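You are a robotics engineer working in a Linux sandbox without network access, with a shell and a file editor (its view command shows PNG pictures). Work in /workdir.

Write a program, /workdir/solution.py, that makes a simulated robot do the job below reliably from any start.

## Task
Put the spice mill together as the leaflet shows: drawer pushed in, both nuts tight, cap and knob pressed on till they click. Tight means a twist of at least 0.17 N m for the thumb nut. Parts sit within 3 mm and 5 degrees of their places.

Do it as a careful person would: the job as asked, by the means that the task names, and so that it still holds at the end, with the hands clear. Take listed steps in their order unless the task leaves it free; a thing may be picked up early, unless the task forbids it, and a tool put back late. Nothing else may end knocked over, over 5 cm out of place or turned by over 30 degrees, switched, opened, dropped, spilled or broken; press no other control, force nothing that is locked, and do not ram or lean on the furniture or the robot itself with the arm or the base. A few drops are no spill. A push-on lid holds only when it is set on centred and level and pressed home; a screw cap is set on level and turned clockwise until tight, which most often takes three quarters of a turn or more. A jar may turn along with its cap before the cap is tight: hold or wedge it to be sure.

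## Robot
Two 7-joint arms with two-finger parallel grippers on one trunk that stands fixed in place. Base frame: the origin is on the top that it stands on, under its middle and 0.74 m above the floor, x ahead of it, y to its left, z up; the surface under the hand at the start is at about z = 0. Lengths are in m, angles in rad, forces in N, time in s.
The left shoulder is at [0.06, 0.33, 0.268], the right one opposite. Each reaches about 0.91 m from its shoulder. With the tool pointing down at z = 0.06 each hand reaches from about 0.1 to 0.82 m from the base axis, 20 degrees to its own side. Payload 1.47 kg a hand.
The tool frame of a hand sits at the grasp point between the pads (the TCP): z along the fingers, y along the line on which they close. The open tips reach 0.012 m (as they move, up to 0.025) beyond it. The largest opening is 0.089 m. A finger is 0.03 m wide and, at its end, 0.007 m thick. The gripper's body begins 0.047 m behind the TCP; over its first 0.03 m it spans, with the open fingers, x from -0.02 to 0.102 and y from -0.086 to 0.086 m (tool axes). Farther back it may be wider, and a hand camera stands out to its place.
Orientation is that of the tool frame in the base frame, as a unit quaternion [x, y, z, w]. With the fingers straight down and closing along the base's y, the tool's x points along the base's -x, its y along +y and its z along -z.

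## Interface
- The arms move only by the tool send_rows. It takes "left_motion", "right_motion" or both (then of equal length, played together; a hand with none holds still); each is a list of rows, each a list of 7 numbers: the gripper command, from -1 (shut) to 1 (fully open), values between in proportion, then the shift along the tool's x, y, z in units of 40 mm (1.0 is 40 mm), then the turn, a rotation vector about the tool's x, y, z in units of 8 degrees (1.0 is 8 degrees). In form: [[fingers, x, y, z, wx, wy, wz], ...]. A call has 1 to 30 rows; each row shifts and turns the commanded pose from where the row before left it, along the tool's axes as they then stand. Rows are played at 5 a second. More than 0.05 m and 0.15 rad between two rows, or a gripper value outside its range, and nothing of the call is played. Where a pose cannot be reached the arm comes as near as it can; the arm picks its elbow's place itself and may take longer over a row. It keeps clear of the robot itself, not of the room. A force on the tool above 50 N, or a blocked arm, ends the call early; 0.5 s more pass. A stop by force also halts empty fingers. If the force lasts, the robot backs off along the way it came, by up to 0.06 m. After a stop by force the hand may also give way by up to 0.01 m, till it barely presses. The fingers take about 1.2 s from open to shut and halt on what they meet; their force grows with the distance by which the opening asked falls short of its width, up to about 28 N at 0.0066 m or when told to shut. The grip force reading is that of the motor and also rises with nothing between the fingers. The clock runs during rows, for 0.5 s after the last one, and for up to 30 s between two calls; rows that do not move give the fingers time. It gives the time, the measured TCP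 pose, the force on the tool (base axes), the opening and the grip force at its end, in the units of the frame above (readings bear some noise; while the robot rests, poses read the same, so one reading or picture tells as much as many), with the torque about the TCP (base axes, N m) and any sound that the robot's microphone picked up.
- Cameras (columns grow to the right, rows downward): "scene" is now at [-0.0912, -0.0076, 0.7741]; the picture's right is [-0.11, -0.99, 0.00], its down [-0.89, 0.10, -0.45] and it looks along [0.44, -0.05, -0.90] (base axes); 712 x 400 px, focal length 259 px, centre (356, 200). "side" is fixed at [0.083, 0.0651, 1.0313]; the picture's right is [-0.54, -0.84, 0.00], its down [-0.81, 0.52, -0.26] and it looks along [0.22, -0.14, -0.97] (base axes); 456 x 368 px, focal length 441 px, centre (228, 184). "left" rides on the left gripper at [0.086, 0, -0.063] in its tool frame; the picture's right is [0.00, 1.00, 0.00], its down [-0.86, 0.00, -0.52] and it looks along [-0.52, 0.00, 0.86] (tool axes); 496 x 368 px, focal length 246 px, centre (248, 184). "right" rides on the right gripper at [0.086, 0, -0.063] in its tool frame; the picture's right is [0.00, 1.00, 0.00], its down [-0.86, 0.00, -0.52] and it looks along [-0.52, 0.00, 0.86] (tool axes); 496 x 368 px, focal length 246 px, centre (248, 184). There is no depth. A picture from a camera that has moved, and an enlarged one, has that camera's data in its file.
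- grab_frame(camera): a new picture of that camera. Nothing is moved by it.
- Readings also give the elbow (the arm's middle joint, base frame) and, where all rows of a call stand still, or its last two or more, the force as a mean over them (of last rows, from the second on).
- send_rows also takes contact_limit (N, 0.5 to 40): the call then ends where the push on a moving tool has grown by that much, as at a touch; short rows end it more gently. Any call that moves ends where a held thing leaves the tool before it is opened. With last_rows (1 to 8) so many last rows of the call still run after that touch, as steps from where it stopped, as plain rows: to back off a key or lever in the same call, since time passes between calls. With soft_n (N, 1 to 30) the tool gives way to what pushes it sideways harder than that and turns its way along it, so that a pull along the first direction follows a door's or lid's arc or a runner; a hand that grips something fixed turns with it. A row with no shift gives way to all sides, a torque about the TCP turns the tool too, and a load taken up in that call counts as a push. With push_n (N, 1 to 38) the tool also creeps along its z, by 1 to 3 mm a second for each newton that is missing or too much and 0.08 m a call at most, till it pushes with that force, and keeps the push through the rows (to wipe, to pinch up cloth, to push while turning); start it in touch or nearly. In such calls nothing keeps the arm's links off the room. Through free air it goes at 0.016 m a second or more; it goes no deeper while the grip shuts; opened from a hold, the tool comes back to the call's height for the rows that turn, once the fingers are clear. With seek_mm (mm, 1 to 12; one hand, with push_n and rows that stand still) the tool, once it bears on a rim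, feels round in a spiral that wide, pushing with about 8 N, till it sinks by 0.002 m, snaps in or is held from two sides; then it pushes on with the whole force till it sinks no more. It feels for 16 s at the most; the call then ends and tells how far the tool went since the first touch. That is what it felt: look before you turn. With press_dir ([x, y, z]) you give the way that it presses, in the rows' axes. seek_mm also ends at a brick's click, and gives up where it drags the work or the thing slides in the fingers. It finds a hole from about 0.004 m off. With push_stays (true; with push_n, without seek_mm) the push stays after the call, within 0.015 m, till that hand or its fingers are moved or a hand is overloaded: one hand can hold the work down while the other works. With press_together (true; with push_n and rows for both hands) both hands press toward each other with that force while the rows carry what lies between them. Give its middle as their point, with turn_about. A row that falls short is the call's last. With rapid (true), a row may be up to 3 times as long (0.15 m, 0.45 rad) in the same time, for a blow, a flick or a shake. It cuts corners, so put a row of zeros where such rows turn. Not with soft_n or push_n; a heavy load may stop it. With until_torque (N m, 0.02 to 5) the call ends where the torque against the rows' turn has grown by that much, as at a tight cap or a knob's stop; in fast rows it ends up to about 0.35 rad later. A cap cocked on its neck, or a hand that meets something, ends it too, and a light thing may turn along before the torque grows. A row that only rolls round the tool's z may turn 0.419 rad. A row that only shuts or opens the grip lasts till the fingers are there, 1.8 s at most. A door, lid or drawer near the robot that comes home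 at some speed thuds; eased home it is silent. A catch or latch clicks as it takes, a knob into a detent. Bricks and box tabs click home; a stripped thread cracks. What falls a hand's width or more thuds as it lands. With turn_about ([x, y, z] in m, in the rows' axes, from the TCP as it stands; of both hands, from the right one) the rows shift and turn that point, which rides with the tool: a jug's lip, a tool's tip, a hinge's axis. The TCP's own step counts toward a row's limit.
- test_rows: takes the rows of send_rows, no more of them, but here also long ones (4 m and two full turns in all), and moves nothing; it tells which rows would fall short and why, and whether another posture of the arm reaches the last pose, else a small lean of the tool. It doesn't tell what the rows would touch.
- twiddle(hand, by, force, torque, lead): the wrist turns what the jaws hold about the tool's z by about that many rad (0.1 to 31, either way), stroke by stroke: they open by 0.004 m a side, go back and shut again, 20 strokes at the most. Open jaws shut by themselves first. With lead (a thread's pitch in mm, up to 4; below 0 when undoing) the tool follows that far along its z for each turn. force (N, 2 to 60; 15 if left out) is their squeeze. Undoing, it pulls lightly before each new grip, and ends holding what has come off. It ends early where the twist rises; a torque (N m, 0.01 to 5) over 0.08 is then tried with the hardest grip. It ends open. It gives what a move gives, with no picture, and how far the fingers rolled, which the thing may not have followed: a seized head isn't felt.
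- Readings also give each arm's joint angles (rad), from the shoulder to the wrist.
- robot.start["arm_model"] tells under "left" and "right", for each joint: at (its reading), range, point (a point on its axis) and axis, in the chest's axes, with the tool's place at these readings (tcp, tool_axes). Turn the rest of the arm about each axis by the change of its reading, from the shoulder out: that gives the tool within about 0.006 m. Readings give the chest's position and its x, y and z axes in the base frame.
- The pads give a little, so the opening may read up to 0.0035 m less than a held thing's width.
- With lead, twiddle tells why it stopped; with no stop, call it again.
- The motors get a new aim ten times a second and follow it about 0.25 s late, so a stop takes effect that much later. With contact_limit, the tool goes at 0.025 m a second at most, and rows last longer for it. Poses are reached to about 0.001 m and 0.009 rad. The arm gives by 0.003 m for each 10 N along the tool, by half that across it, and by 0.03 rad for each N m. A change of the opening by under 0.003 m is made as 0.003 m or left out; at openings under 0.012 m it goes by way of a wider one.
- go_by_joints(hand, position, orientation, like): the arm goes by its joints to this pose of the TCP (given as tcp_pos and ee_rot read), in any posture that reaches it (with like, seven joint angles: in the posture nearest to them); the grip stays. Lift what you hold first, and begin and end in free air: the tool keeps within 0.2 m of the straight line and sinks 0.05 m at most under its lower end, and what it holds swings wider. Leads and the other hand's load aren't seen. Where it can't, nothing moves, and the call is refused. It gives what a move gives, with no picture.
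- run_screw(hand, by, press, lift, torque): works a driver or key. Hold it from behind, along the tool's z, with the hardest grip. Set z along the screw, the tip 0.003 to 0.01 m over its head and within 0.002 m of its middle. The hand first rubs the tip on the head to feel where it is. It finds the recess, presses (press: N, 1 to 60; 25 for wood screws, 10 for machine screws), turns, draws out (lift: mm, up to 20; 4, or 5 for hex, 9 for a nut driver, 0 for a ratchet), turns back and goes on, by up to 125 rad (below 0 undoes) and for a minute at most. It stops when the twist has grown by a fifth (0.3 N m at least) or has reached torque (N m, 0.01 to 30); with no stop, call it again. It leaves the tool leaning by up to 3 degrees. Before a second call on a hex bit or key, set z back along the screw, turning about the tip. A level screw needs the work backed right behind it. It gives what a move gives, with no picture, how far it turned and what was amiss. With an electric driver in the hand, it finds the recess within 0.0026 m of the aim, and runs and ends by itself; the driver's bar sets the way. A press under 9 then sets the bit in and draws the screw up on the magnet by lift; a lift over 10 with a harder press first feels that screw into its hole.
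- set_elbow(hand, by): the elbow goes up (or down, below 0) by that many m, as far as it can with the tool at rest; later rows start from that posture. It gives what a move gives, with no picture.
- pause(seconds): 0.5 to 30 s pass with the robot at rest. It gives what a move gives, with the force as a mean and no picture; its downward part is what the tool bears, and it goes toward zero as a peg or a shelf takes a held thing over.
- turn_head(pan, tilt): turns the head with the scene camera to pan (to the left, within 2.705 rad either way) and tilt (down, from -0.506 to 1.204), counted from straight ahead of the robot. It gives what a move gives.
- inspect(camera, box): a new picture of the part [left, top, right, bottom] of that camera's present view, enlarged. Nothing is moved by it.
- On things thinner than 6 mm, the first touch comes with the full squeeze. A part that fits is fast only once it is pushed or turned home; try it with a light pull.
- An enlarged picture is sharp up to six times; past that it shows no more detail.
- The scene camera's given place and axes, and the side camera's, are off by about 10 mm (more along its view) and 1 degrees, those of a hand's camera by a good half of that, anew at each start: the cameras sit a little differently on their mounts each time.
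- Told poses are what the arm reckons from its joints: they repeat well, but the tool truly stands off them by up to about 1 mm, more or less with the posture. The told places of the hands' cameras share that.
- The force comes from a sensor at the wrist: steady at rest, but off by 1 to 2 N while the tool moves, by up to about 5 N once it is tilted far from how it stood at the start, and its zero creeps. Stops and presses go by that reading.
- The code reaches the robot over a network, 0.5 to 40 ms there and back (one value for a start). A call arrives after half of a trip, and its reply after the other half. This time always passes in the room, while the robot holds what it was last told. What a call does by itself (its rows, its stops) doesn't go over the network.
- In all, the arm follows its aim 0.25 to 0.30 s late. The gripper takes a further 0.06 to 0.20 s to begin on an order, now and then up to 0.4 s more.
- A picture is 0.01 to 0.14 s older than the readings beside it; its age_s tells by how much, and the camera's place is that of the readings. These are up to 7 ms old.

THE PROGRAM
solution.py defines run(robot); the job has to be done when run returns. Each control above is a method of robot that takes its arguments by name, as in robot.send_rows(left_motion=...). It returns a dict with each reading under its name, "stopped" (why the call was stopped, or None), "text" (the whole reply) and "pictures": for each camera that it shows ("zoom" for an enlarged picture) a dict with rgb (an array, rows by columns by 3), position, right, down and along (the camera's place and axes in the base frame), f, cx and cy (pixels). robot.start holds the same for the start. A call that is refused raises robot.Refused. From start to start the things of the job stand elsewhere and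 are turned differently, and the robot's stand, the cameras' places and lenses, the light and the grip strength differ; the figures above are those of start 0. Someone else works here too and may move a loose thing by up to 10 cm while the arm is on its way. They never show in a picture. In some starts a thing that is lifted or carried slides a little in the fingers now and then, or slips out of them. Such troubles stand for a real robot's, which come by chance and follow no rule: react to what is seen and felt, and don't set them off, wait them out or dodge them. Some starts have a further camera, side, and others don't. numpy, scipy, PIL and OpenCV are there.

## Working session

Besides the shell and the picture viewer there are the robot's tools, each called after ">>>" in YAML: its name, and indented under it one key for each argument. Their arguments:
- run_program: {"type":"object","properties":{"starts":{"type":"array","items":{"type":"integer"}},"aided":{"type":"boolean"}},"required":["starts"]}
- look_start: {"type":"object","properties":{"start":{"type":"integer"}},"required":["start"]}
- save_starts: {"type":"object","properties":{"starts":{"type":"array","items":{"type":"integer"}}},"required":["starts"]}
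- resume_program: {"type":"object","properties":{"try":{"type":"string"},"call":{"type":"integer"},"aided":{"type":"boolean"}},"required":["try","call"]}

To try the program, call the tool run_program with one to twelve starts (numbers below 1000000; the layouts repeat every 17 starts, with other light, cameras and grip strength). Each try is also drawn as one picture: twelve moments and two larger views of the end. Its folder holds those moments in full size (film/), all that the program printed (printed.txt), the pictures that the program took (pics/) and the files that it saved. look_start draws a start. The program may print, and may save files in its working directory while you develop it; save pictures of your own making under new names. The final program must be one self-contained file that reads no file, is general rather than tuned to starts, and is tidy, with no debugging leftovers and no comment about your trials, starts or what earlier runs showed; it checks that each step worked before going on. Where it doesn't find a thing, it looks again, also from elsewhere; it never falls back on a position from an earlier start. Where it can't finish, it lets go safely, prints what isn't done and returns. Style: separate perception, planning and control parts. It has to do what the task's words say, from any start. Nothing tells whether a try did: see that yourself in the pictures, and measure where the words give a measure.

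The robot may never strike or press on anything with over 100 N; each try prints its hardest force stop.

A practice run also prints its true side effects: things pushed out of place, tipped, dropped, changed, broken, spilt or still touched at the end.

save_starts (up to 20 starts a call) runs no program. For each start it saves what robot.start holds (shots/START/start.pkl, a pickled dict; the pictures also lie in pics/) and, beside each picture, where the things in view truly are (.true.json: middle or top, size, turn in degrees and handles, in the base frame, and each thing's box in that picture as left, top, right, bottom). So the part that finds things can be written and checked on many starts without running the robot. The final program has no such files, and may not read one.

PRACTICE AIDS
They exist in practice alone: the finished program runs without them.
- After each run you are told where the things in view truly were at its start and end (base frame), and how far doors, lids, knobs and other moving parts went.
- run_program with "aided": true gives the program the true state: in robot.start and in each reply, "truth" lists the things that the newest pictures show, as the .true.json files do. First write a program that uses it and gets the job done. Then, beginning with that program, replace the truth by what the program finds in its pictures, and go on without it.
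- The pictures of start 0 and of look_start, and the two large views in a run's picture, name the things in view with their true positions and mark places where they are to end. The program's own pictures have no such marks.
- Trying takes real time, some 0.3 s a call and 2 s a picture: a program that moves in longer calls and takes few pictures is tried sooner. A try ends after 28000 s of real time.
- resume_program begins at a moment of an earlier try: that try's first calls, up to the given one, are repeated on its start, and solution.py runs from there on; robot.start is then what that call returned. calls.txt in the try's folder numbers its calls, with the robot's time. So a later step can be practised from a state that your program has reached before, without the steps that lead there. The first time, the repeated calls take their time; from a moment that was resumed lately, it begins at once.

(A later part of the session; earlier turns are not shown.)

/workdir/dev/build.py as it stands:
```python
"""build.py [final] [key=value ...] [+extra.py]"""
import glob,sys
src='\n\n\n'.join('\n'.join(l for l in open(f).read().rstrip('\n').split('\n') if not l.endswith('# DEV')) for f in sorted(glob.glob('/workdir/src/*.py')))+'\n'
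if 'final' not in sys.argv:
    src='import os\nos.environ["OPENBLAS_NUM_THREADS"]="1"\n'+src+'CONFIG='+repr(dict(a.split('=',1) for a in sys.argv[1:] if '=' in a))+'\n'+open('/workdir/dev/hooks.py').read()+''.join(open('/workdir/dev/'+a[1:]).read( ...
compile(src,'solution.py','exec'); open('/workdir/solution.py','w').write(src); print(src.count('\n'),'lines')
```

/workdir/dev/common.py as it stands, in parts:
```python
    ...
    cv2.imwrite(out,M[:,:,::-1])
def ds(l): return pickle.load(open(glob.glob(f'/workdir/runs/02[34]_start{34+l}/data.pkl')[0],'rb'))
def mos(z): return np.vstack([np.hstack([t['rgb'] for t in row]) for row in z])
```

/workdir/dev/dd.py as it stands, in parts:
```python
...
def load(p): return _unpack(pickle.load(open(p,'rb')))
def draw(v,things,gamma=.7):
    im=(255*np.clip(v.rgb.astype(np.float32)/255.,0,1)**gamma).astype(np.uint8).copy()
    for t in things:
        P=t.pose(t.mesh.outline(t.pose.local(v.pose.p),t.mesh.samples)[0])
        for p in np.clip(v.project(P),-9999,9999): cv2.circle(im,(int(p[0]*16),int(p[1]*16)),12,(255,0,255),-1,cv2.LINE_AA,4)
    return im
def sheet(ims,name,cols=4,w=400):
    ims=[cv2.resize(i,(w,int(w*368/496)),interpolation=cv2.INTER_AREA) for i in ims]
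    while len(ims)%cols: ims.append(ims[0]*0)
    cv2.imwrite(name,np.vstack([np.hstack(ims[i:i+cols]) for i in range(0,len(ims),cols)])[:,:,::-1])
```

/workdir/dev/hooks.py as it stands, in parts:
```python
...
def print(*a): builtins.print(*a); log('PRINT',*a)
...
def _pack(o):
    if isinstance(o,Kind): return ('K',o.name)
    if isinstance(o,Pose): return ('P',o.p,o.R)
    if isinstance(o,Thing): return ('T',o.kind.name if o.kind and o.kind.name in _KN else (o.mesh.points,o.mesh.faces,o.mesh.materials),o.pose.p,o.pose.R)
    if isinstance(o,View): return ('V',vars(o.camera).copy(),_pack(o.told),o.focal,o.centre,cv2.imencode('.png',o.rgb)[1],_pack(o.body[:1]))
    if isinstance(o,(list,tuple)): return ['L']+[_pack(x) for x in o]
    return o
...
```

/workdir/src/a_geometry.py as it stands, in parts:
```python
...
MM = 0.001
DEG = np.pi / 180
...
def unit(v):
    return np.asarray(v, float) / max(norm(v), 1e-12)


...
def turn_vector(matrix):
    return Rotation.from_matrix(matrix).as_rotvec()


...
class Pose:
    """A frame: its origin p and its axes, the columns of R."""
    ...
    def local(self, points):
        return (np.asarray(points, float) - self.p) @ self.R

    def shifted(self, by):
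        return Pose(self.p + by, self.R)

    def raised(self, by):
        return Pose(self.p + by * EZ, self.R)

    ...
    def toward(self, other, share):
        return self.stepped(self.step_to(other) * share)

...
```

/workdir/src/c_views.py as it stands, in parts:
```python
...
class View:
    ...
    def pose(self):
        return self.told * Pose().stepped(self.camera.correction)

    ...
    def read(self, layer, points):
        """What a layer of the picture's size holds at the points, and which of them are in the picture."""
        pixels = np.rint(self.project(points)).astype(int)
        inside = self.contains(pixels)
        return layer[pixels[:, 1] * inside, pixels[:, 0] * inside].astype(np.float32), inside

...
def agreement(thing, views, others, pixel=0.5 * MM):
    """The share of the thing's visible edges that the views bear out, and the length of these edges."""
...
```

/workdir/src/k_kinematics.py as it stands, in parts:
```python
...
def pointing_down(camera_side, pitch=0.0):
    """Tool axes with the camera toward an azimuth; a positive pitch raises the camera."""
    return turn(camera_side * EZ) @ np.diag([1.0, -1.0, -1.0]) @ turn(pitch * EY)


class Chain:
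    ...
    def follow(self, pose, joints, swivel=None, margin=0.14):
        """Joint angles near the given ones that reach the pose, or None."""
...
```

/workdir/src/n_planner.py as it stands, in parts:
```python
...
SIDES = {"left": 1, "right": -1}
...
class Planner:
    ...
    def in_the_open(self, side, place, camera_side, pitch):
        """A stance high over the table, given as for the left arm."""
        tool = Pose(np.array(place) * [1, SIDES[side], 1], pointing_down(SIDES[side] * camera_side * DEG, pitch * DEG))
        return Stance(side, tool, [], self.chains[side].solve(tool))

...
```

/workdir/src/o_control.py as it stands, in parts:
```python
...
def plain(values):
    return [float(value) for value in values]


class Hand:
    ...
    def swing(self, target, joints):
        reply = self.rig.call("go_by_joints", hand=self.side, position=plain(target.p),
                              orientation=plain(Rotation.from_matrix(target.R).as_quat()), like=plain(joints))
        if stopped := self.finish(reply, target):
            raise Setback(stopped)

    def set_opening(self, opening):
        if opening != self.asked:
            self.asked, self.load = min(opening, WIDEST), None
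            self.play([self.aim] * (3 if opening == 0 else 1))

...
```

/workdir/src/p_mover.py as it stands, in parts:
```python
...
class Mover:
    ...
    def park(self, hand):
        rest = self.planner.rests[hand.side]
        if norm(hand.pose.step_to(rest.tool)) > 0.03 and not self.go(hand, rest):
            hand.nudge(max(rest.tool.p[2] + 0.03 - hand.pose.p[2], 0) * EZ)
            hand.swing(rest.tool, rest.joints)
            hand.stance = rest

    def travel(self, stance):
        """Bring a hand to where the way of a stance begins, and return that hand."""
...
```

```bash
cd /workdir; dev/L 033_start2 . 190 | head -60
```

```text
[0 0] STEP look the table over cpu 1
[29 26] fingers 0.73 [-4.5 -0.3 -5.9 3.8 -1.4 -6.1] 1.0s
[37 37] fingers 0.77 [4.3 3.7 6.8 0.5 -0.9 -6.6] 1.5s
[50 64] board [281.8 -41.1 0.] E[-1.2 -0.1 -4.1] dyaw 0.0
[50 64] rest [345.4 117.4 12.] 
[50 64] leaflet [450.5 -71.8 0.] E[-2. -0.4 -0.5] dyaw -0.5
[50 64] case [332.4 -42. 12.] E[-0.6 0. -0.5] dyaw -0.1
[50 64] STEP turn the case to face the robot cpu 55
[50 64] pinching r t90 az-166 o66 [333.2 -133.6 172.5]
[50 64] STEP put the drawer in cpu 56
[56 101] examine drawer 0.59 at [190.8 -395.5 28.3] E[-1.2 0.5 -0.7] tilt 9.4/9 dyaw 0.6 merit 31 1.0s
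[56 101] mounting drawer None 10.6s
[56 101] shifting drawer w5 take(l t21 az73 o21 [227.6 -407.6 51.5]) leave(l t25 az0 o21 [431.8 337.6 49.8]) c4.0 17.5s
[61 139] confirm drawer 0.59 at [191.9 -395.7 28.5] E[-0.1 0.3 -0.5] tilt 8.9/9 dyaw 0.5 len 788 moved [1.1 -0.2 0.2]
[64 146] shut 4.9 -148.0
[80 172] examine drawer 0.72 at [431.7 374.2 21.] E[-0.3 0.2 0.] dyaw 0.4 merit 34
[80 172] mounting drawer w80 take(l t0 az-1 o89 [416.8 374.3 28.1]) leave(l t0 az-1 o89 [250.7 -40.4 51.1]) c1.3 1.5s
[88 186] examine thumb nut 0.56 at [212.9 -87.6 22.9] E[0.9 0.4 -0.1] merit 20
[88 186] shifting thumb nut w23 take(r t0 az153 o39 [212.9 -87.6 45.6]) leave(r t0 az-30 o39 [430. -390. 33.7]) c1.4 3.0s
[92 194] confirm thumb nut 0.47 at [212.4 -88.2 22.9] E[0.4 -0.2 -0.1] len 138 moved [-0.5 -0.6 -0.]
[95 201] shut 23.6
[114 230] examine thumb nut 0.62 at [134.1 18.9 12.7] E[0.1 -0.1 0.7] tilt 0.0/7 merit 19 1.0s
[114 230] shifting thumb nut w23 take(r t0 az49 o39 [134.1 18.9 37.5]) leave(r t0 az60 o39 [175. 45. 47.7]) c1.2 3.8s
[118 242] confirm thumb nut 0.68 at [133.5 18.9 12.7] E[-0.5 -0.1 0.7] tilt 0.0/7 len 134 moved [-0.6 0. 0.]
[121 249] shut 23.9
[126 258] feel (3, 0.003) touch off [0.7 0.1 1.9] dF [0. 0.1 0.9]
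[134 269] confirm drawer 0.83 at [431.9 374.6 21.] E[-0.1 0.6 0.] dyaw 0.3 len 998 moved [0.3 0.4 -0.]
[137 276] shut 80.2
[144 285] load drawer 0.84 at [202.7 -39.7 83.3] E[-0.3 0.3 -0.7] tilt 0.4/0 dyaw -0.1 moved [-0. -0.2 0.1] [-0.2 0.4 -0.1]
[146 286] mill 0.00 moved [0.2 -0.1 0.1] E[-0.4 -0. -0.5] dyaw 0.1
[146 286] PRINT Trying to put the drawer in: the mill is no longer where it was.
[182 327] examine drawer 0.68 at [431.6 373.3 21.] E[-0.4 0.3 0.] dyaw 0.1 merit 35
[182 327] mounting drawer w80 take(l t0 az-1 o89 [416.7 373.5 28.1]) leave(l t0 az-1 o89 [250.4 -41.1 51.1]) c1.3 1.7s
[185 333] confirm drawer 0.84 at [431.7 373.7 21.] E[-0.3 0.7 -0.] dyaw 0.2 len 998 moved [0.1 0.5 -0.]
[188 340] shut 80.2
[195 349] load drawer 0.72 at [202.8 -40.2 83.7] E[0.8 0.8 0.7] tilt 0.7/0 dyaw 0.1 moved [-0.1 -0.2 0.9] [-0.3 -0.7 0.]
[197 350] mill 0.00 moved [0.4 0.2 0.] E[-0.5 -0.3 -0.5] dyaw 0.0
[197 350] PRINT Trying to put the drawer in: the mill is no longer where it was.
[233 392] examine drawer 0.70 at [431.7 372.9 21.] E[-0.3 -0.1 0.] dyaw -0.0 merit 35
[233 392] mounting drawer w80 take(l t0 az-1 o89 [416.9 373.2 28.1]) leave(l t0 az-1 o89 [250.4 -40.9 51.1]) c1.3 2.7s
[236 398] confirm drawer 0.83 at [431.8 373.3 21.] E[-0.2 0.3 -0.] dyaw 0.0 len 998 moved [0.1 0.4 -0.]
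[238 404] feel (4, 0.0035) free off [-0.6 -0.4 0.9] dF [0.1 0.2 -0.4]
[239 406] shut 80.2
[246 415] load drawer 0.76 at [202.7 -39.9 82.4] E[0.7 1.1 -0.6] dyaw 0.1 moved [0.2 -0.2 1.9] [-0.1 0.1 -0.]
[248 417] mill 0.00 moved [0.5 0. 0.] E[-0.4 -0.2 -0.5] dyaw 0.1
[248 417] PRINT Trying to put the drawer in: the mill is no longer where it was.
[253 427] feel (3, 0.003) touch off [0. 0.2 1.3] dF [0.5 0.2 0.9]
[284 460] examine drawer 0.72 at [432. 372.6 21.] E[-1. 0.6 0.] dyaw 0.1 merit 35
[284 460] mounting drawer w80 take(l t0 az-1 o89 [417.2 372.8 28.1]) leave(l t0 az-1 o89 [250.5 -41. 51.1]) c1.3 1.7s
[287 466] confirm drawer 0.82 at [432.2 373. 21.] E[-0.8 1. -0.] dyaw 0.1 len 999 moved [0.2 0.4 -0.]
[289 471] feel (4, 0.0035) free off [-0.2 1.1 0.6] dF [0.1 -0.1 -0.2]
[290 473] shut 80.2
[297 484] load drawer 0.79 at [203.6 -39.6 83.3] E[0.6 0.4 -0.7] tilt 0.4/0 dyaw -0.0 moved [0.9 0.4 0.8] [-0.3 0.5 0.1]
[299 485] mill 0.00 moved [0.6 0.2 0.] E[-0.3 -0.1 -0.5] dyaw 0.1
[299 485] PRINT Trying to put the drawer in: the mill is no longer where it was.
[304 496] feel (3, 0.003) touch off [-0.5 -0. 0.7] dF [0.1 -0.3 0.6]
[335 527] examine drawer 0.69 at [432.4 371.7 21.] E[-0.6 -0.3 0.] dyaw 0.1 merit 35
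[335 527] mounting drawer w80 take(l t0 az-1 o89 [417.5 371.9 28.1]) leave(l t0 az-1 o89 [250.3 -40.9 51.1]) c1.3 2.0s
[338 534] confirm drawer 0.81 at [432.6 372. 21.] E[-0.4 0. -0.] dyaw 0.0 len 999 moved [0.3 0.4 -0.]
[341 541] shut 80.2
```

```bash
cd /workdir; sed -n '112,138p' runs/033_start6/calls.txt | cut -c1-260; echo; sed -n '95,106p' runs/033_start16/calls.txt | cut -c1-260; ls runs/033_start6/pics | tail -5
```

```text
112 197.9 s inspect
113 199.6 s send_rows
114 202.0 s go_by_joints
115 205.8 s go_by_joints
116 209.7 s send_rows
117 211.2 s send_rows
118 212.4 s send_rows
119 213.7 s send_rows
120 214.8 s send_rows
121 217.9 s go_by_joints
122 221.2 s go_by_joints
123 222.3 s pause
124 222.3 s inspect
125 225.2 s go_by_joints
126 226.2 s pause
127 226.2 s inspect
128 234.3 s send_rows
129 240.1 s go_by_joints
130 241.6 s send_rows
131 242.6 s pause
132 242.7 s inspect
133 243.4 s send_rows
134 244.2 s send_rows
135 244.9 s send_rows
136 245.7 s send_rows
137 246.4 s send_rows
138 247.9 s send_rows

95 176.3 s pause
96 176.3 s inspect
97 178.0 s send_rows
98 182.3 s go_by_joints
99 184.3 s send_rows
100 185.0 s send_rows
101 185.8 s send_rows
102 186.6 s send_rows
103 187.3 s send_rows
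104 188.1 s send_rows
105 189.2 s send_rows
106 190.3 s send_rows
258_zoom.png
261_zoom.json
261_zoom.png
267_zoom.json
267_zoom.png
```

```bash
cd /workdir; cat > solution.py <<'E'
def run(robot):
    s=robot.start
    print({k:s[k] for k in s if k.endswith(('tcp_pos','angles','elbow','ee_rot'))})
    rows=[[-0.5,0,0,0.35,0,0,0]]*10
    print(robot.test_rows(left_motion=rows)['text'][:900])
    r=robot.send_rows(left_motion=rows)
    print(r['stopped'], r['text'][:1200])
E
```

```text
(no output)
```

>>> resume_program:
  try: "033_start6"
  call: 129

```text
start 6: the program ran to its end; ended at 242 s after 2 calls; force stops 0; side effects: none; picture: runs/034_start6/film.png
truly, at the start (base frame, m): spice mill case middle [0.384, 0.045, 0.058], turned -91.0 degrees; mill drawer middle [0.208, -0.255, 0.033], turned -107.0 degrees; cone spindle middle [0.437, 0.229, 0.067], turned 99.0 degrees; burr ring middle [0.42, 0.327, 0.025], turned 72.0 degrees; mill hopper middle [0.272, 0.266, 0.038], turned -91.0 degrees; setting wheel middle [0.409, -0.084, 0.016], turned 87.0 degrees; mill crank middle [0.386, -0.26, 0.025], turned 157.0 degrees; thumb nut middle [0.357, -0.106, 0.023], turned -139.0 degrees; thumb nut middle [0.205, 0.198, 0.023], turned 150.0 degrees; spindle cap middle [0.216, -0.143, 0.02], turned -78.0 degrees; crank knob middle [0.274, 0.068, 0.032], turned -148.0 degrees; spice mill leaflet middle [0.6, 0.031, 0.133], turned -92.0 degrees; spice mill board middle [0.334, 0.045, 0.011], turned -91.0 degrees
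truly, at the end (base frame, m): spice mill case middle [0.384, 0.045, 0.058], turned -91.0 degrees; mill drawer middle [0.208, -0.256, 0.033], turned -107.0 degrees; cone spindle middle [0.437, 0.229, 0.067], turned 99.0 degrees; burr ring middle [0.42, 0.327, 0.025], turned 72.0 degrees; mill hopper middle [0.272, 0.266, 0.038], turned -91.0 degrees; setting wheel middle [0.409, -0.084, 0.016], turned 87.0 degrees; mill crank middle [0.386, -0.26, 0.025], turned 157.0 degrees; thumb nut middle [0.357, -0.106, 0.023], turned -139.0 degrees; thumb nut middle [0.205, 0.198, 0.023], turned 150.0 degrees; spindle cap middle [0.216, -0.143, 0.02], turned -78.0 degrees; crank knob middle [0.4, -0.179, 0.032], turned -150.0 degrees; spice mill board middle [0.334, 0.045, 0.011], turned -91.0 degrees
{'left_tcp_pos': [0.2132, -0.2197, 0.3287], 'left_ee_rot': [0.147, 0.989, 0.001, 0.001], 'left_joint angles': [1.229, 0.34, 0.093, 1.316, -0.033, 1.489, -2.117], 'left_elbow': [0.1049, 0.1903, 0.5271], 'right_tcp_pos': [0.2702, -0.5, 0.3801], 'right_ee_rot': [1.0, 0.001, 0.0, -0.002], 'right_joint angles': [-0.661, -0.675, -0.014, 2.187, -0.005, 1.634, -0.674], 'right_elbow': [-0.0531, -0.2431, 0.53]}
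left hand would fall short: row 5, 6, 7, 8, 9, 10 (row 5: the arm would meet the other arm; short by 0.011 m and 0.0 rad; no clear posture reaches the last pose from here; it does with the tool turned by [-0.244, 0.07, 0.0] rad about the base axes)
None time: 241.6
left_tcp_pos: [0.2135, -0.2199, 0.269]
left_ee_rot: [0.146, 0.989, 0.001, 0.0]
left_force: [0.3, -0.2, 0.5]
left_moment: [0.04, 0.05, 0.0]
left_opening: 0.0208
left_grip_force: 0.0
left_joint angles: [1.213, 0.33, 0.105, 1.501, -0.037, 1.314, -2.114]
left_elbow: [0.1051, 0.1928, 0.5279]
left hand out of reach, approached as far as the arm can: row 5 (row 5: the arm would meet the other arm; short by 0.011 m and 0.0 rad)
right_tcp_pos: [0.2702, -0.5, 0.3801]
right_ee_rot: [1.0, 0.001, 0.0, -0.002]
right_force: [0.0, 0.0, 0.1]
right_moment: [0.0, -0.01, 0.0]
right_opening: 0.0456
right_grip_force: 0.1
right_joint angles: [-0.661, -0.675, -0.014, 2.187, -0.005, 1.634, -0.674]
right_elbow: [-0.0531, -0.2431, 0.53]
left joints allow a turn about the tool's z of: [0.873, 0.0]
chest position: [-0.0001, -0.0001, 0.268]
chest axes: [[1.0, 0.0, 0.0], [0.0, 1.0, 0.0], [0.0, 0.0, 1.0]]
head pan, tilt: [0.002, 1.119]
```

```bash
cd /workdir; dev/L 033_start14 'put the spindle' 170 | grep -v 'feel (3' | head -40; dev/L 033_start14 'put the spindle' 170 | grep 'feel (3' | sed -n '1,12p'
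```

```text
[144 256] STEP put the spindle in cpu 83
[150 266] examine spindle 0.73 at [443.2 145.2 66.4] E[0.2 0.2 -0.6] yaw -156.0 merit 23 1.7s
[150 266] mounting spindle w10 take(l t0 az-2 o26 [443.2 145.2 94.2]) leave(l t0 az-45 o22 [380.3 20.3 145.3]) c0.5 1.1s
[154 275] confirm spindle 0.83 at [443. 144.9 66.4] E[0. -0.1 -0.6] yaw -156.0 len 262 moved [-0.1 -0.3 0.]
[155 278] feel (4, 0.005) free off [0.2 0.5 -0.9] dF [-0.1 0. 0.1]
[157 282] shut 9.7 -156.0
[163 288] load spindle 0.52 at [381.3 19. 191.4] E[1.3 -1. 3.4] tilt 0.9/0 yaw 161.0 moved [1.4 0. 1.5] [0.5 0.4 1.7]
[165 289] mill 0.87 moved [0.1 -0.3 0.1] E[0.4 -0.1 -0.5] dyaw 0.2
[250 371] load spindle 0.52 at [380.9 19.2 189.2] E[0.9 -0.8 5.2] tilt 3.8/2 yaw 160.0 moved [0.3 0.2 2.5] [0. 3.4 -1.3]
[252 372] mill 0.87 moved [-0.1 -0.1 0.] E[0.3 -0.2 -0.5] dyaw 0.2
[370 481] load spindle 0.57 at [381.8 19. 188.5] E[0.8 -1. 4.5] tilt 4.7/4 yaw 159.0 moved [0.6 -0. 0.3] [-0.1 1. -0.]
[372 482] mill 0.84 moved [-0.1 0. -0.] E[0.2 -0.2 -0.5] dyaw 0.2
[452 558] PRINT Trying to put the spindle in: the spindle does not go into its place.
[467 580] examine spindle 0.25 at [406.8 141. 35.7] E[22.8 -1. 12.7] tilt 114.5/98 yaw -29.0 merit 2 2.6s
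[495 611] examine spindle 0.68 at [384.9 142.2 22.9] E[0.9 0.2 -0.1] tilt 98.6/98 yaw -29.0 merit 33 1.7s
[495 611] mounting spindle None 1.2s
[495 611] shifting spindle None 1.3s
[495 611] shifting spindle w10 take(r t16 az-6 o18 [365.4 148.9 42.2]) leave(r t10 az0 o26 [396.4 -420. 34.1]) c3.5 4.2s
[500 627] confirm spindle 0.75 at [384.7 142. 23.1] E[0.7 0. 0.1] tilt 98.5/98 yaw -29.0 len 292 moved [-0.3 -0.2 0.2]
[502 632] feel (4, 0.0035) free off [0.5 0.6 0.6] dF [0.5 0.6 0.5]
[503 634] shut 10.1 -32.0
[519 656] examine spindle 0.73 at [414.4 -419.8 10.1] E[0.4 0.2 0.1] tilt 98.6/98 yaw 55.0 merit 35 1.4s
[519 656] mounting spindle w10 take(r t24 az-0 o26 [401.2 -419.7 30.2]) leave(r t75 az165 o22 [359.1 25.4 127.5]) c3.7 2.7s
[522 664] confirm spindle 0.63 at [414.4 -419.8 10.4] E[0.4 0.2 0.4] tilt 98.6/98 yaw 55.0 len 300 moved [-0. -0.1 0.3]
[524 669] feel (4, 0.0035) free off [-0.2 1. -0.8] dF [0. 0. -0.1]
[525 671] shut 10.1 55.0
[527 673] PRINT Trying to put the spindle in: it found no way there; nothing moved.
[539 691] examine spindle 0.70 at [413.9 -420.2 10.5] E[-0.1 -0.2 0.5] tilt 98.7/98 yaw 55.0 merit 35 2.0s
[539 691] mounting spindle w10 take(r t24 az180 o26 [401.1 -420.2 29.6]) leave(r t75 az75 o22 [374.8 -0.4 127.3]) c3.8 4.0s
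[542 702] confirm spindle 0.62 at [413.9 -419.8 10.3] E[-0.1 0.2 0.3] tilt 98.0/98 yaw 55.0 len 295 moved [-0. 0.3 -0.2]
[545 709] shut 10.1 56.0
[547 712] PRINT Trying to put the spindle in: it found no way there; nothing moved.
[559 729] examine spindle 0.72 at [412.4 -420.6 10.2] E[0.4 -0.6 0.2] tilt 98.8/98 yaw 55.0 merit 34 1.3s
[559 729] mounting spindle w10 take(r t24 az180 o26 [399.2 -420.6 30.3]) leave(r t75 az15 o22 [359.1 14.1 127.5]) c3.9 2.5s
[562 738] confirm spindle 0.62 at [412.4 -420.3 10.1] E[0.4 -0.3 0.1] tilt 98.3/98 yaw 55.0 len 296 moved [-0. 0.3 -0.1]
[565 745] shut 10.1 56.0
[567 747] PRINT Trying to put the spindle in: it found no way there; nothing moved.
[568 749] PRINT Trying to put the spindle in: it found no way there; nothing moved.
[568 749] PRINT Trying to put the spindle in: it found no way there; nothing moved.
[568 749] PRINT Trying to put the spindle in: it found no way there; nothing moved.
[167 295] feel (3.0,) touch off [-0.4 -0.2 10.1] dF [0.8 -0.1 1.2]
[170 298] feel (3.0,) touch off [0.6 -0.5 10.1] dF [-0.7 -0.5 0.9]
[173 301] feel (3.0,) touch off [-0.4 -0. 9.8] dF [0.3 0. 0.7]
[176 304] feel (3.0,) touch off [0. 0.1 10.1] dF [0.3 -0.5 0.7]
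[179 306] feel (3.0,) touch off [-0.1 0.3 10.1] dF [-1.3 -0.9 1.4]
[182 309] feel (3.0,) touch off [-0.1 0.2 10.] dF [0.2 -1. 0.6]
[185 312] feel (3.0,) touch off [-0.2 -0.1 10.] dF [0.2 0.1 1.]
[188 314] feel (3.0,) touch off [0.3 -0.5 9.9] dF [-0.1 0.7 0.9]
[191 317] feel (3.0,) touch off [0.3 -0. 10.2] dF [-0.7 0.5 1.2]
[194 320] feel (3.0,) touch off [-0.2 0.9 10.4] dF [0.2 -0.3 1.3]
[196 321] feel (3.0,) free off [-0.7 0.7 -0.4] dF [-0.3 2. -0.3]
[197 322] feel (3.0,) touch off [-0.1 -0.4 10.] dF [0.6 -1.5 1.6]
```

```bash
cd /workdir; dev/L 033_start12 'put the drawer' 170 | awk '/feel \(4,\)/{n++; if(n>14) next} {print}' | head -70
```

```text
[50 64] STEP put the drawer in cpu 55
[56 100] examine drawer 0.60 at [214.6 -300.7 31.3] E[-1.4 0.3 0.3] tilt 12.0/9 dyaw -1.1 merit 34
[56 100] mounting drawer w80 take(l t12 az32 o89 [219.8 -298.7 36.8]) leave(l t0 az1 o89 [290.9 43.1 51.2]) c2.5 3.9s
[63 115] examine thumb nut 0.79 at [287. 21.2 24.2] E[0. -0.8 1.2] tilt 0.7/0 merit 24 1.1s
[63 115] shifting thumb nut w23 take(l t1 az4 o39 [286.9 21.5 49.]) leave(l t0 az-60 o39 [205. -75. 47.7]) c1.5 5.4s
[68 127] confirm thumb nut 0.83 at [287.2 21.1 24.2] E[0.2 -0.9 1.2] tilt 0.7/0 len 20 moved [0.2 -0. -0.]
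[71 134] shut 23.7
[72 135] STOP stopped in row 4 (left hand): the held thing left the tool; the commanded pose is now the measured one
[72 135] PRINT Trying to put the drawer in: the thumb nut slipped out of the fingers.
[81 148] examine drawer 0.54 at [215.7 -300.4 30.8] E[-0.3 0.6 -0.2] tilt 10.3/9 dyaw -1.3 merit 30 1.1s
[81 148] mounting drawer w80 take(l t10 az-148 o89 [228.7 -296.2 52.1]) leave(l t0 az1 o89 [290.9 43.1 64.5]) c2.5 2.4s
[88 163] uneven 0.017 frontal 0.77
[88 163] uneven 0.005 frontal 0.75
[88 163] examine cap 0.64 at [202.5 -7.1 19.9] E[0.5 -0.1 -0.1] merit 21
[88 163] shifting cap w20 take(l t0 az-69 o36 [202.5 -7.1 37.9]) leave(l t0 az-60 o36 [205. -45. 37.9]) c0.5 1.4s
[92 168] confirm cap 0.97 at [202.5 -7. 19.9] E[0.5 -0. -0.1] len 88 moved [-0. 0.1 -0.]
[95 175] shut 20.0
[107 192] confirm drawer 0.78 at [216.3 -300.8 31.2] E[0.3 0.2 0.2] tilt 9.8/9 dyaw -0.5 len 939 moved [0.5 -0.4 0.4]
[110 199] shut 79.9
[112 202] NOROUTE left [1.27, 0.99, 0.1, 0.81, -0.12, 1.5, -1.21] -> [0.97, -0.25, 0.08, 2.7, 0.03, 0.69, 1.03] l t0 az1 o89 [290.9 43.1 64.5]
[117 211] load drawer 0.64 at [241.4 42.7 79.4] E[-1.6 -0.3 0.4] tilt 1.7/4 dyaw -0.5 moved [-1.2 0.1 4.] [-0.1 -1.7 0.1]
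[119 212] mill 0.63 moved [-0.4 -0.2 -0.] E[-0.8 0.1 -0.4] dyaw -0.2
[120 214] feel (4, 0.005) touch off [0.3 0.3 13.2] dF [-0.1 0.5 0.2]
[121 216] feel (4,) touch off [-52.2 -1.2 12.] dF [-1. 0. 0.7]
[123 218] feel (4,) touch off [-0.1 -0.4 11.9] dF [-0.3 -0.4 0.3]
[124 219] feel (4,) touch off [-52.2 -0.9 11.9] dF [-0.4 0.1 -0.3]
[126 221] feel (4,) touch off [0.2 -1. 11.2] dF [-0.2 0. 0.5]
[127 222] feel (4,) touch off [-52.2 -1.9 11.2] dF [-0.6 -0.2 -0.2]
[129 224] feel (4,) touch off [0. -0.6 12.1] dF [-0.4 0.5 0.6]
[130 225] feel (4,) touch off [-52.4 -1.6 11.9] dF [-0.8 -0.3 -0.3]
[132 227] feel (4,) touch off [0.1 -0.5 12.4] dF [0. 0.1 0.5]
[133 228] feel (4,) touch off [-52.2 -1.3 12.2] dF [-0.5 -0.5 -0.4]
[135 230] feel (4,) touch off [-0.2 0.2 11.4] dF [0. 0.5 0.9]
[136 231] feel (4,) touch off [-52.4 -0.4 11.3] dF [-0.8 -0.5 -0.7]
[138 233] feel (4,) touch off [-0. 0.7 10.3] dF [-0.2 -0.1 0.7]
[139 234] feel (4,) touch off [-52.4 -0.2 10.4] dF [-1. -0.1 -0.4]
[141 236] feel (4,) touch off [0.2 -1.6 10.7] dF [-0.3 0.5 0.6]
[200 292] load drawer 0.78 at [241.8 42.1 80.5] E[-1.2 0.1 0.5] tilt 0.5/1 dyaw -0.4 moved [0.6 -0.1 -1.1] [-0.2 1. -0.1]
[202 294] mill 0.87 moved [0. -0.3 0.2] E[-0.8 -0.2 -0.4] dyaw -0.1
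[203 296] feel (4, 0.005) touch off [0.2 -0.4 11.8] dF [0.1 -0.2 -0.1]
[292 379] load drawer 0.69 at [242.6 42.4 80.8] E[-0.4 -0.6 -0.2] dyaw 0.5 moved [0.8 -0.2 -0.4] [-0.2 1. -0.6]
[294 380] mill 0.71 moved [0.3 0. 0.] E[-0.5 -0.2 -0.4] dyaw -0.0
[295 383] feel (4, 0.005) touch off [0.4 0.6 9.5] dF [0.1 0.3 -0.1]
[374 458] PRINT Trying to put the drawer in: the drawer does not go into its place.
[380 469] feel (3, 0.003) touch off [0.5 -1.3 4.8] dF [-0.2 0. 1.]
[383 472] NOROUTE left [1.3, 1.02, 0.02, 0.77, -0.05, 1.54, -1.25] -> [1.22, 0.55, 0.0, 1.53, 0.23, 0.98, 1.89] l t12 az45 o0 [241.6 -275.8 153.4]
[391 487] examine drawer 0.70 at [216.3 -301. 31.2] E[0.3 -0. 0.2] tilt 9.1/9 dyaw -0.1 merit 32
[391 487] mounting drawer w80 take(l t9 az-148 o89 [228.9 -296.3 52.6]) leave(l t0 az1 o89 [290.8 42.4 64.5]) c2.4 1.2s
[395 496] confirm drawer 0.87 at [216.2 -301.6 31.7] E[0.2 -0.6 0.7] tilt 9.0/9 dyaw -0.2 len 939 moved [-0.1 -0.6 0.5]
[398 504] shut 79.9
[400 506] NOROUTE left [1.28, 0.96, 0.07, 0.86, -0.09, 1.47, -1.23] -> [0.97, -0.25, 0.08, 2.69, 0.03, 0.69, 1.04] l t0 az1 o89 [290.8 42.4 64.5]
[405 515] load drawer 0.64 at [241.9 41.8 80.1] E[-1.1 -0.2 0.1] tilt 1.7/4 dyaw -0.5 moved [-0.9 0.1 3.7] [0.1 -1.6 0.4]
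[407 516] mill 0.86 moved [0.2 0. 0.] E[-0.3 -1.2 -0.4] dyaw -0.0
[408 518] feel (4, 0.005) touch off [-0.6 -0.6 13.2] dF [0.2 -0.1 0.1]
[494 601] load drawer 0.66 at [243.1 41.3 80.8] E[0.1 -0.7 -0.2] tilt 1.1/1 dyaw -0.5 moved [1.3 0.3 -1.2] [-0.1 0.5 -0.]
[496 603] mill 0.84 moved [0.1 0. -0.] E[-0.2 -0.2 -0.4] dyaw -0.0
[497 605] feel (4, 0.005) touch off [-0.2 0.1 10.4] dF [0.2 -0.1 -0.1]
[583 689] load drawer 0.70 at [243.4 41.1 81.3] E[-0.6 -0.9 -0.7] tilt 0.3/1 dyaw -0.2 moved [0.3 0.1 -0.5] [-0.4 1.1 -0.1]
[585 690] mill 0.80 moved [0.1 0. 0.] E[-1.1 -0.2 -0.4] dyaw 0.0
[586 692] feel (4, 0.005) touch off [0.8 -0.2 9.4] dF [0. 0.1 -0.4]
[665 767] PRINT Trying to put the drawer in: the drawer does not go into its place.
[672 780] feel (3, 0.003) touch off [0.1 -0.3 3.2] dF [0.2 -0.6 0.7]
[675 783] NOROUTE left [1.25, 0.96, 0.15, 0.86, -0.16, 1.48, -1.2] -> [1.22, 0.55, 0.0, 1.54, 0.23, 0.98, 1.89] l t12 az45 o0 [241.1 -275.3 152.5]
[683 799] examine drawer 0.76 at [216.4 -301.1 31.6] E[1.4 0.9 0.6] tilt 9.2/9 dyaw 0.3 merit 32
[683 799] mounting drawer w80 take(l t9 az-147 o89 [228.9 -296.6 54.9]) leave(l t0 az1 o89 [291.2 42.4 66.4]) c2.4 1.1s
[687 808] confirm drawer 0.87 at [215.7 -301.9 31.9] E[0.7 0.1 0.9] tilt 8.9/9 dyaw 0.2 len 939 moved [-0.7 -0.9 0.3]
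[690 816] shut 79.9
[692 818] NOROUTE left [1.28, 0.96, 0.08, 0.87, -0.09, 1.47, -1.22] -> [0.97, -0.25, 0.08, 2.69, 0.03, 0.7, 1.04] l t0 az1 o89 [291.2 42.4 66.4]
[697 827] load drawer 0.49 at [241.5 41.3 80.5] E[-1.5 -0.7 0.5] tilt 0.6/3 dyaw -0.4 moved [-1.1 0.1 3.6] [0.7 -0.1 0.2]
[699 828] mill 0.82 moved [0. 0.1 -0.] E[-1.1 -0.1 -0.4] dyaw -0.0
```

```bash
cd /workdir; cat > /tmp/t.py <<'E'
exec(open('/workdir/dev/dd.py').read())
ims=[]
for p in ['033_start14/d0163_load.pkl']+[f[14:] for s in (0,3,7) for f in sorted(glob.glob(f'/workdir/runs/033_start{s}/d*_load.pkl')) if os.path.exists(glob.glob(f.replace('/d0','/v0').replace('_load.pkl','_*load*'))[0]) and 'spindle' in glob.glob(f.replace('/d0','/v0').replace('_load.pkl','_*load*'))[0]][:3]:
    th,tool,view,others=load('/workdir/runs/'+p)
    print(p,agreement(th,[view],others,.3*MM), view.camera.correction*1000)
    ims.append(draw(view,[th]))
sheet(ims,'/tmp/o.jpg',2,700)
E
python3 /tmp/t.py; for s in 0 3 7; do dev/L 033_start$s 'put the spindle' 150 | sed '/burr ring in/,$d' | grep -E 'load|mill|feel|PRINT' | head -12; echo; done
```

```text
033_start14/d0163_load.pkl (np.float64(0.3082551162925167), np.float64(0.23341634151798565)) [-1.  -0.7 -1.4  1.2 -4.9 13.1]
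033_start0/d0160_load.pkl (np.float64(0.5568637543289909), np.float64(0.23422655018456823)) [-1.4  4.7 -8.7 -1.6  4.5  7.3]
033_start3/d0217_load.pkl (np.float64(0.6299119453079163), np.float64(0.25357356191429065)) [ 3.3 -4.4 -2.4  2.2  3.5 -1.3]
033_start7/d0251_load.pkl (np.float64(0.4478944476026379), np.float64(0.2910813682989594)) [-1.2 -1.3 -9.4  8.9  8.1 11.2]
[160 290] load spindle 0.64 at [379.7 -29.3 191.1] E[-0.3 0.7 -0.9] tilt 0.6/0 yaw -47.0 moved [-0.8 -0.3 1.4] [0.2 0.5 0.1]
[162 292] mill 0.76 moved [0.2 0.2 -0.] E[0.5 0.1 -0.4] dyaw 0.1
[164 299] feel (3.0,) touch off [-0.4 0.1 1.5] dF [-0.2 0.6 1.3]
[173 310] mill 0.74 moved [-0.2 0. -0.] E[0.3 0.2 -0.4] dyaw 0.0

[217 383] load spindle 0.70 at [378.8 20.2 193.] E[-0.2 0.2 -0.] tilt 0.5/0 yaw 163.0 moved [0.2 0.1 0.1] [-0.4 0.2 -0.]
[219 384] mill 0.78 moved [0.9 -0.5 0.3] E[-0.4 0. -0.4] dyaw 0.3
[221 391] feel (3.0,) touch off [0.4 0.1 2.4] dF [0.2 -0.1 1.4]
[230 404] mill 0.77 moved [0.1 0.1 -0.2] E[-0.3 0.2 -0.4] dyaw 0.1

[140 260] PRINT Trying to put the spindle in: the spindle slipped out of the fingers.
[202 364] PRINT Trying to put the spindle in: the spindle slipped out of the fingers.
[233 404] PRINT Trying to put the spindle in: it found no way there; nothing moved.
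[244 427] feel (4, 0.0035) touch off [0.6 -0.7 -0.2] dF [0. 0.3 1.5]
[251 437] load spindle 0.71 at [373.1 47.4 193.6] E[0.1 0.4 0.6] tilt 1.6/2 yaw 108.0 moved [-1.5 -0.4 -1.2] [2.7 -1.2 1.1]
[253 438] mill 0.72 moved [-3.2 5.1 0.6] E[-3.7 2.9 -0.5] dyaw 0.5
[258 446] load spindle 0.77 at [369. 52.8 191.6] E[-1. -0.2 0.6] tilt 0.6/1 yaw -84.0 moved [0.5 -0.1 0.4] [0.2 -0.2 -0.6]
[260 447] mill 0.47 moved [3.3 -4.9 -0.6] E[-0.4 -2. -0.5] dyaw -0.1
[262 454] feel (3.0,) touch off [0. -0.3 9.3] dF [-0.4 0.3 0.]
[265 457] feel (3.0,) touch off [0.3 -0.3 4.] dF [0. 0. 1.4]
[276 471] mill 0.83 moved [-0.4 1. -0.1] E[-0.8 -1. -0.5] dyaw -0.2
```

View /tmp/o.jpg

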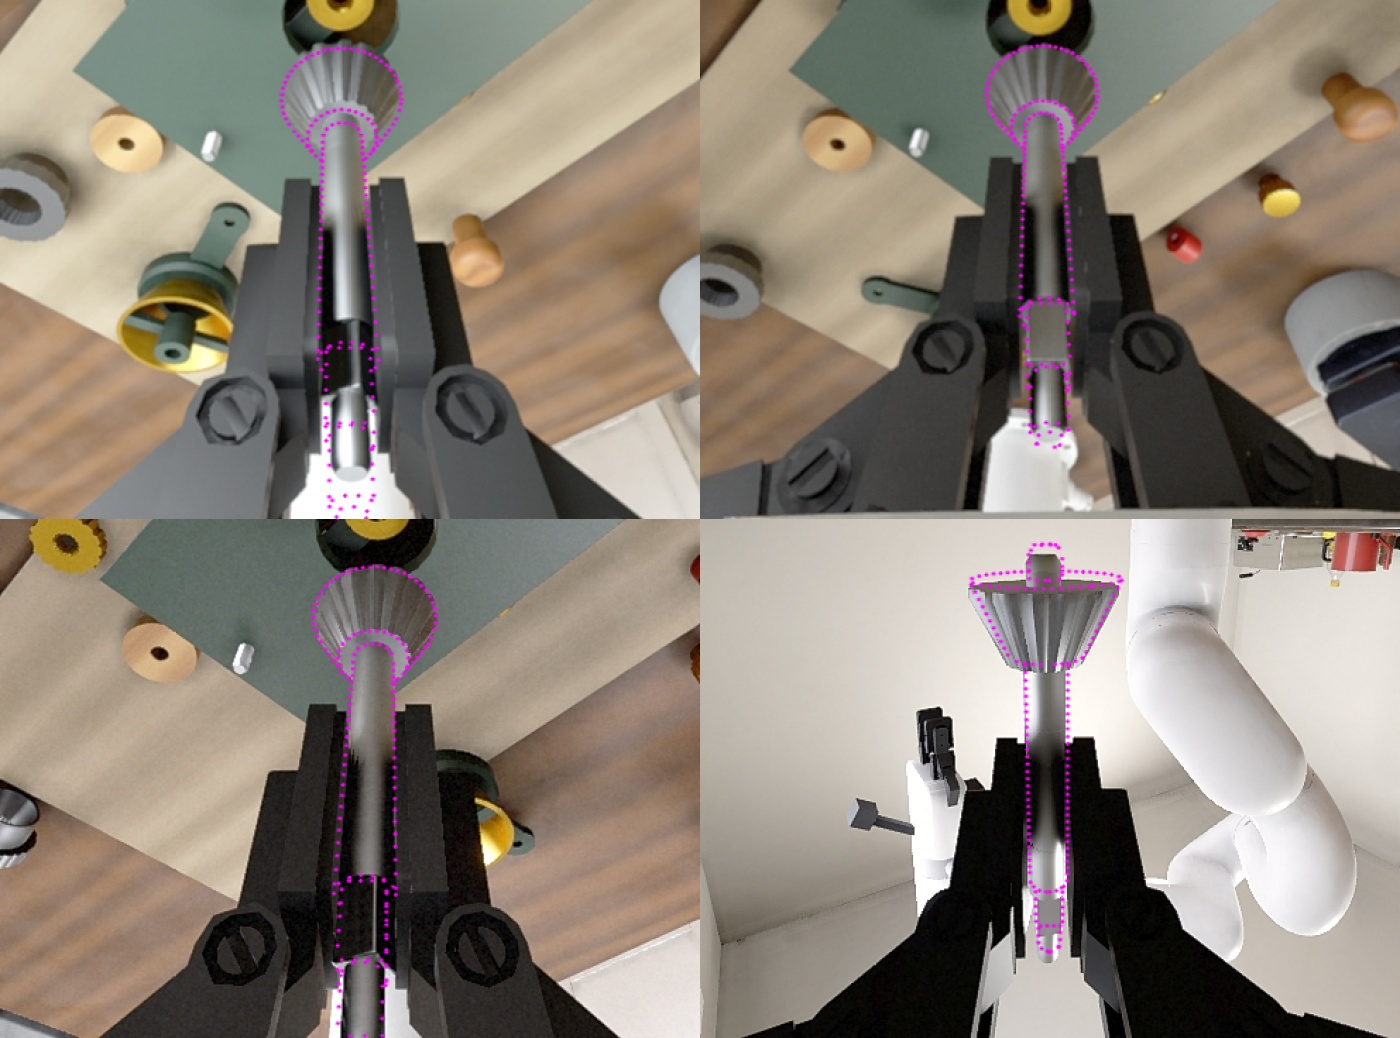

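```bash
cd /workdir; sed -n '563,577p' runs/033_start14/calls.txt; cat > dev/exp7.py <<'E'
def probe(job):
    h=job.rig.hands['right']; rb=job.rig.robot
    print('joints',np.round(h.joints,2).tolist(),h.pose.p*1000,h.pose.tilt/DEG,h.pose.yaw/DEG,'limits',h.chain.limits.tolist())
    print('left',np.round(job.rig.hands['left'].joints,2).tolist())
    for name,tgt in (('down40',h.pose.raised(-0.04)),('up20',h.pose.raised(0.02)),('rest',job.planner.rests['right'].tool)):
        q=h.chain.follow(tgt,h.joints,margin=0.03) if name!='rest' else job.planner.rests['right'].joints
        try: h.swing(tgt,q); print(name,'ok',np.round(h.joints,2).tolist())
        except Setback as e: print(name,e,q)
E
python3 dev/build.py +exp7.py main=probe resume=/workdir/runs/033_start14/$(ls runs/033_start14 | grep state | tail -1)
```

```text
563 740.2 s send_rows
564 743.1 s send_rows
565 744.9 s send_rows
566 746.2 s send_rows
567 747.4 s send_rows
568 749.1 s send_rows
2695 lines
```

>>> resume_program:
  try: "033_start14"
  call: 570

```text
refused: call: 1 to 568 in that try
```

>>> resume_program:
  try: "033_start14"
  call: 568

```text
start 14: the program ran to its end; ended at 751 s after 3 calls; force stops 0; side effects: mill spindle is still touched; picture: runs/035_start14/film.png
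truly, at the start (base frame, m): spice mill case middle [0.38, 0.02, 0.058], turned -90.0 degrees; mill drawer middle [0.269, -0.288, 0.033], turned 29.0 degrees; cone spindle middle [0.443, 0.145, 0.067], turned -156.0 degrees; burr ring middle [0.413, 0.249, 0.025], turned 114.0 degrees; mill hopper middle [0.287, 0.26, 0.038], turned -73.0 degrees; setting wheel middle [0.437, -0.157, 0.016], turned -163.0 degrees; mill crank middle [0.387, -0.267, 0.025], turned -77.0 degrees; thumb nut middle [0.295, -0.112, 0.023], turned -155.0 degrees; thumb nut middle [0.2, -0.129, 0.023], turned -164.0 degrees; spindle cap middle [0.291, 0.003, 0.02], turned -85.0 degrees; crank knob middle [0.196, 0.089, 0.032], turned -47.0 degrees; spice mill board middle [0.33, 0.02, 0.011], turned -90.0 degrees; spice mill leaflet middle [0.6, 0.042, 0.133], turned -93.0 degrees
truly, at the end (base frame, m): spice mill case middle [0.38, 0.02, 0.058], turned -90.0 degrees; mill drawer middle [0.357, 0.02, 0.043], turned -90.0 degrees; cone spindle middle [0.412, -0.42, 0.186], turned 86.0 degrees; burr ring middle [0.413, 0.249, 0.025], turned 114.0 degrees; mill hopper middle [0.287, 0.26, 0.038], turned -73.0 degrees; setting wheel middle [0.437, -0.157, 0.016], turned -163.0 degrees; mill crank middle [0.387, -0.267, 0.025], turned -77.0 degrees; thumb nut middle [0.295, -0.112, 0.023], turned -155.0 degrees; thumb nut middle [0.2, -0.129, 0.023], turned -164.0 degrees; spindle cap middle [0.444, -0.24, 0.02], turned 100.0 degrees; crank knob middle [0.196, 0.089, 0.032], turned -47.0 degrees
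joints [2.0, 0.88, -2.33, 2.78, 1.04, 0.91, 2.08] [ 398.6 -420.6  185.8] 156.9298231945403 -179.46216052953065 limits [[-3.05433, 3.05433], [-2.02458, 2.05949], [-3.05433, 3.05433], [-0.05236, 3.15905], [-3.05433, 3.05433], [-1.65806, 3.10669], [-3.05433, 3.05433]]
left [-0.66, -0.68, -0.02, 2.19, -0.01, 1.63, -0.67]
down40 ok [1.95, 0.82, -2.18, 2.82, 1.21, 0.81, 1.98]
up20 ok [1.91, 0.98, -2.32, 2.74, 1.05, 1.05, 2.06]
rest it found no way there; nothing moved [-0.7 -0.7 -0.   2.2 -0.   1.6 -0.7]
```

```bash
cd /workdir; cat > dev/exp7.py <<'E'
import re
def probe(job):
    rb=job.rig.robot; out=[]
    for h in job.rig.hands.values(): job.mover.park(h); h.set_opening(0.03)
    for side,s in SIDES.items():
        h=job.rig.hands[side]
        job.mover.travel(job.planner.in_the_open(side,(0.36,-0.1,0.3),0,0))
        for z in (0.06,0.2,0.3):
          for yaw in (0,60,120,170,-170,-120,-60):
            for goal in ((0.06,-0.33),(0.0,0.0)):
              if goal[1]==0 and z==0.3: continue
              a=Pose((0.36,-s*(0.28 if goal[1] else 0.05),z),pointing_down(yaw*DEG))
              mid=h.aim.toward(a,0.5) if abs(yaw)<150 else Pose((h.aim.p+a.p)/2,pointing_down(yaw*DEG/2))
              d=unit([goal[0]-a.p[0],s*goal[1]-a.p[1],0])
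              poses=[mid,a]+[a.shifted(d*(0.06+0.008*k)) for k in range(28)]
              rows=[plain([0,*p.local(q.p)/0.04,*turn_vector(p.R.T@q.R)/(8*DEG)]) for p,q in zip([h.aim,*poses],poses)]
              try: t=rb.test_rows(**{side+'_motion':rows})['text']
              except Exception as e: t=str(e)
              m=re.search(r'\(row (\d+): ([^;]*);',t)
              out.append((side,z,yaw,goal,m and (int(m[1]),m[2]),m and _pack(poses[int(m[1])-1]),t[:150]))
        job.mover.park(h)
    pickle.dump((out,_S['start']['arm_model'],{k:h.joints for k,h in job.rig.hands.items()}),open('probe.pkl','wb'))
E
python3 dev/build.py +exp7.py main=probe
```

```text
2709 lines
```

>>> run_program:
  starts: [0]
  aided: true

```text
start 0: the program ran to its end; ended at 25 s after 78 calls; force stops 0; side effects: none; picture: runs/036_start0/film.png
truly, at the start (base frame, m): spice mill case middle [0.38, -0.03, 0.058], turned -90.0 degrees; mill drawer middle [0.207, -0.291, 0.033], turned 63.0 degrees; cone spindle middle [0.426, 0.122, 0.067], turned 7.0 degrees; burr ring middle [0.381, 0.277, 0.025], turned 158.0 degrees; mill hopper middle [0.225, 0.194, 0.038], turned -156.0 degrees; setting wheel middle [0.468, -0.154, 0.016], turned 110.0 degrees; mill crank middle [0.411, -0.314, 0.025], turned 159.0 degrees; thumb nut middle [0.287, -0.059, 0.023], turned -139.0 degrees; thumb nut middle [0.256, -0.156, 0.023], turned -143.0 degrees; spindle cap middle [0.165, 0.042, 0.01], turned 95.0 degrees; crank knob middle [0.204, -0.101, 0.032], turned -69.0 degrees; spice mill leaflet middle [0.609, -0.01, 0.133], turned -88.0 degrees; spice mill board middle [0.33, -0.03, 0.011], turned -90.0 degrees
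truly, at the end (base frame, m): spice mill case middle [0.38, -0.03, 0.058], turned -90.0 degrees; mill drawer middle [0.207, -0.291, 0.033], turned 63.0 degrees; cone spindle middle [0.426, 0.122, 0.067], turned 7.0 degrees; burr ring middle [0.381, 0.277, 0.025], turned 158.0 degrees; mill hopper middle [0.225, 0.194, 0.038], turned -156.0 degrees; setting wheel middle [0.468, -0.154, 0.016], turned 110.0 degrees; mill crank middle [0.411, -0.314, 0.025], turned 159.0 degrees; thumb nut middle [0.287, -0.059, 0.023], turned -139.0 degrees; thumb nut middle [0.256, -0.156, 0.023], turned -143.0 degrees; spindle cap middle [0.165, 0.042, 0.01], turned 95.0 degrees; crank knob middle [0.204, -0.101, 0.032], turned -69.0 degrees
```

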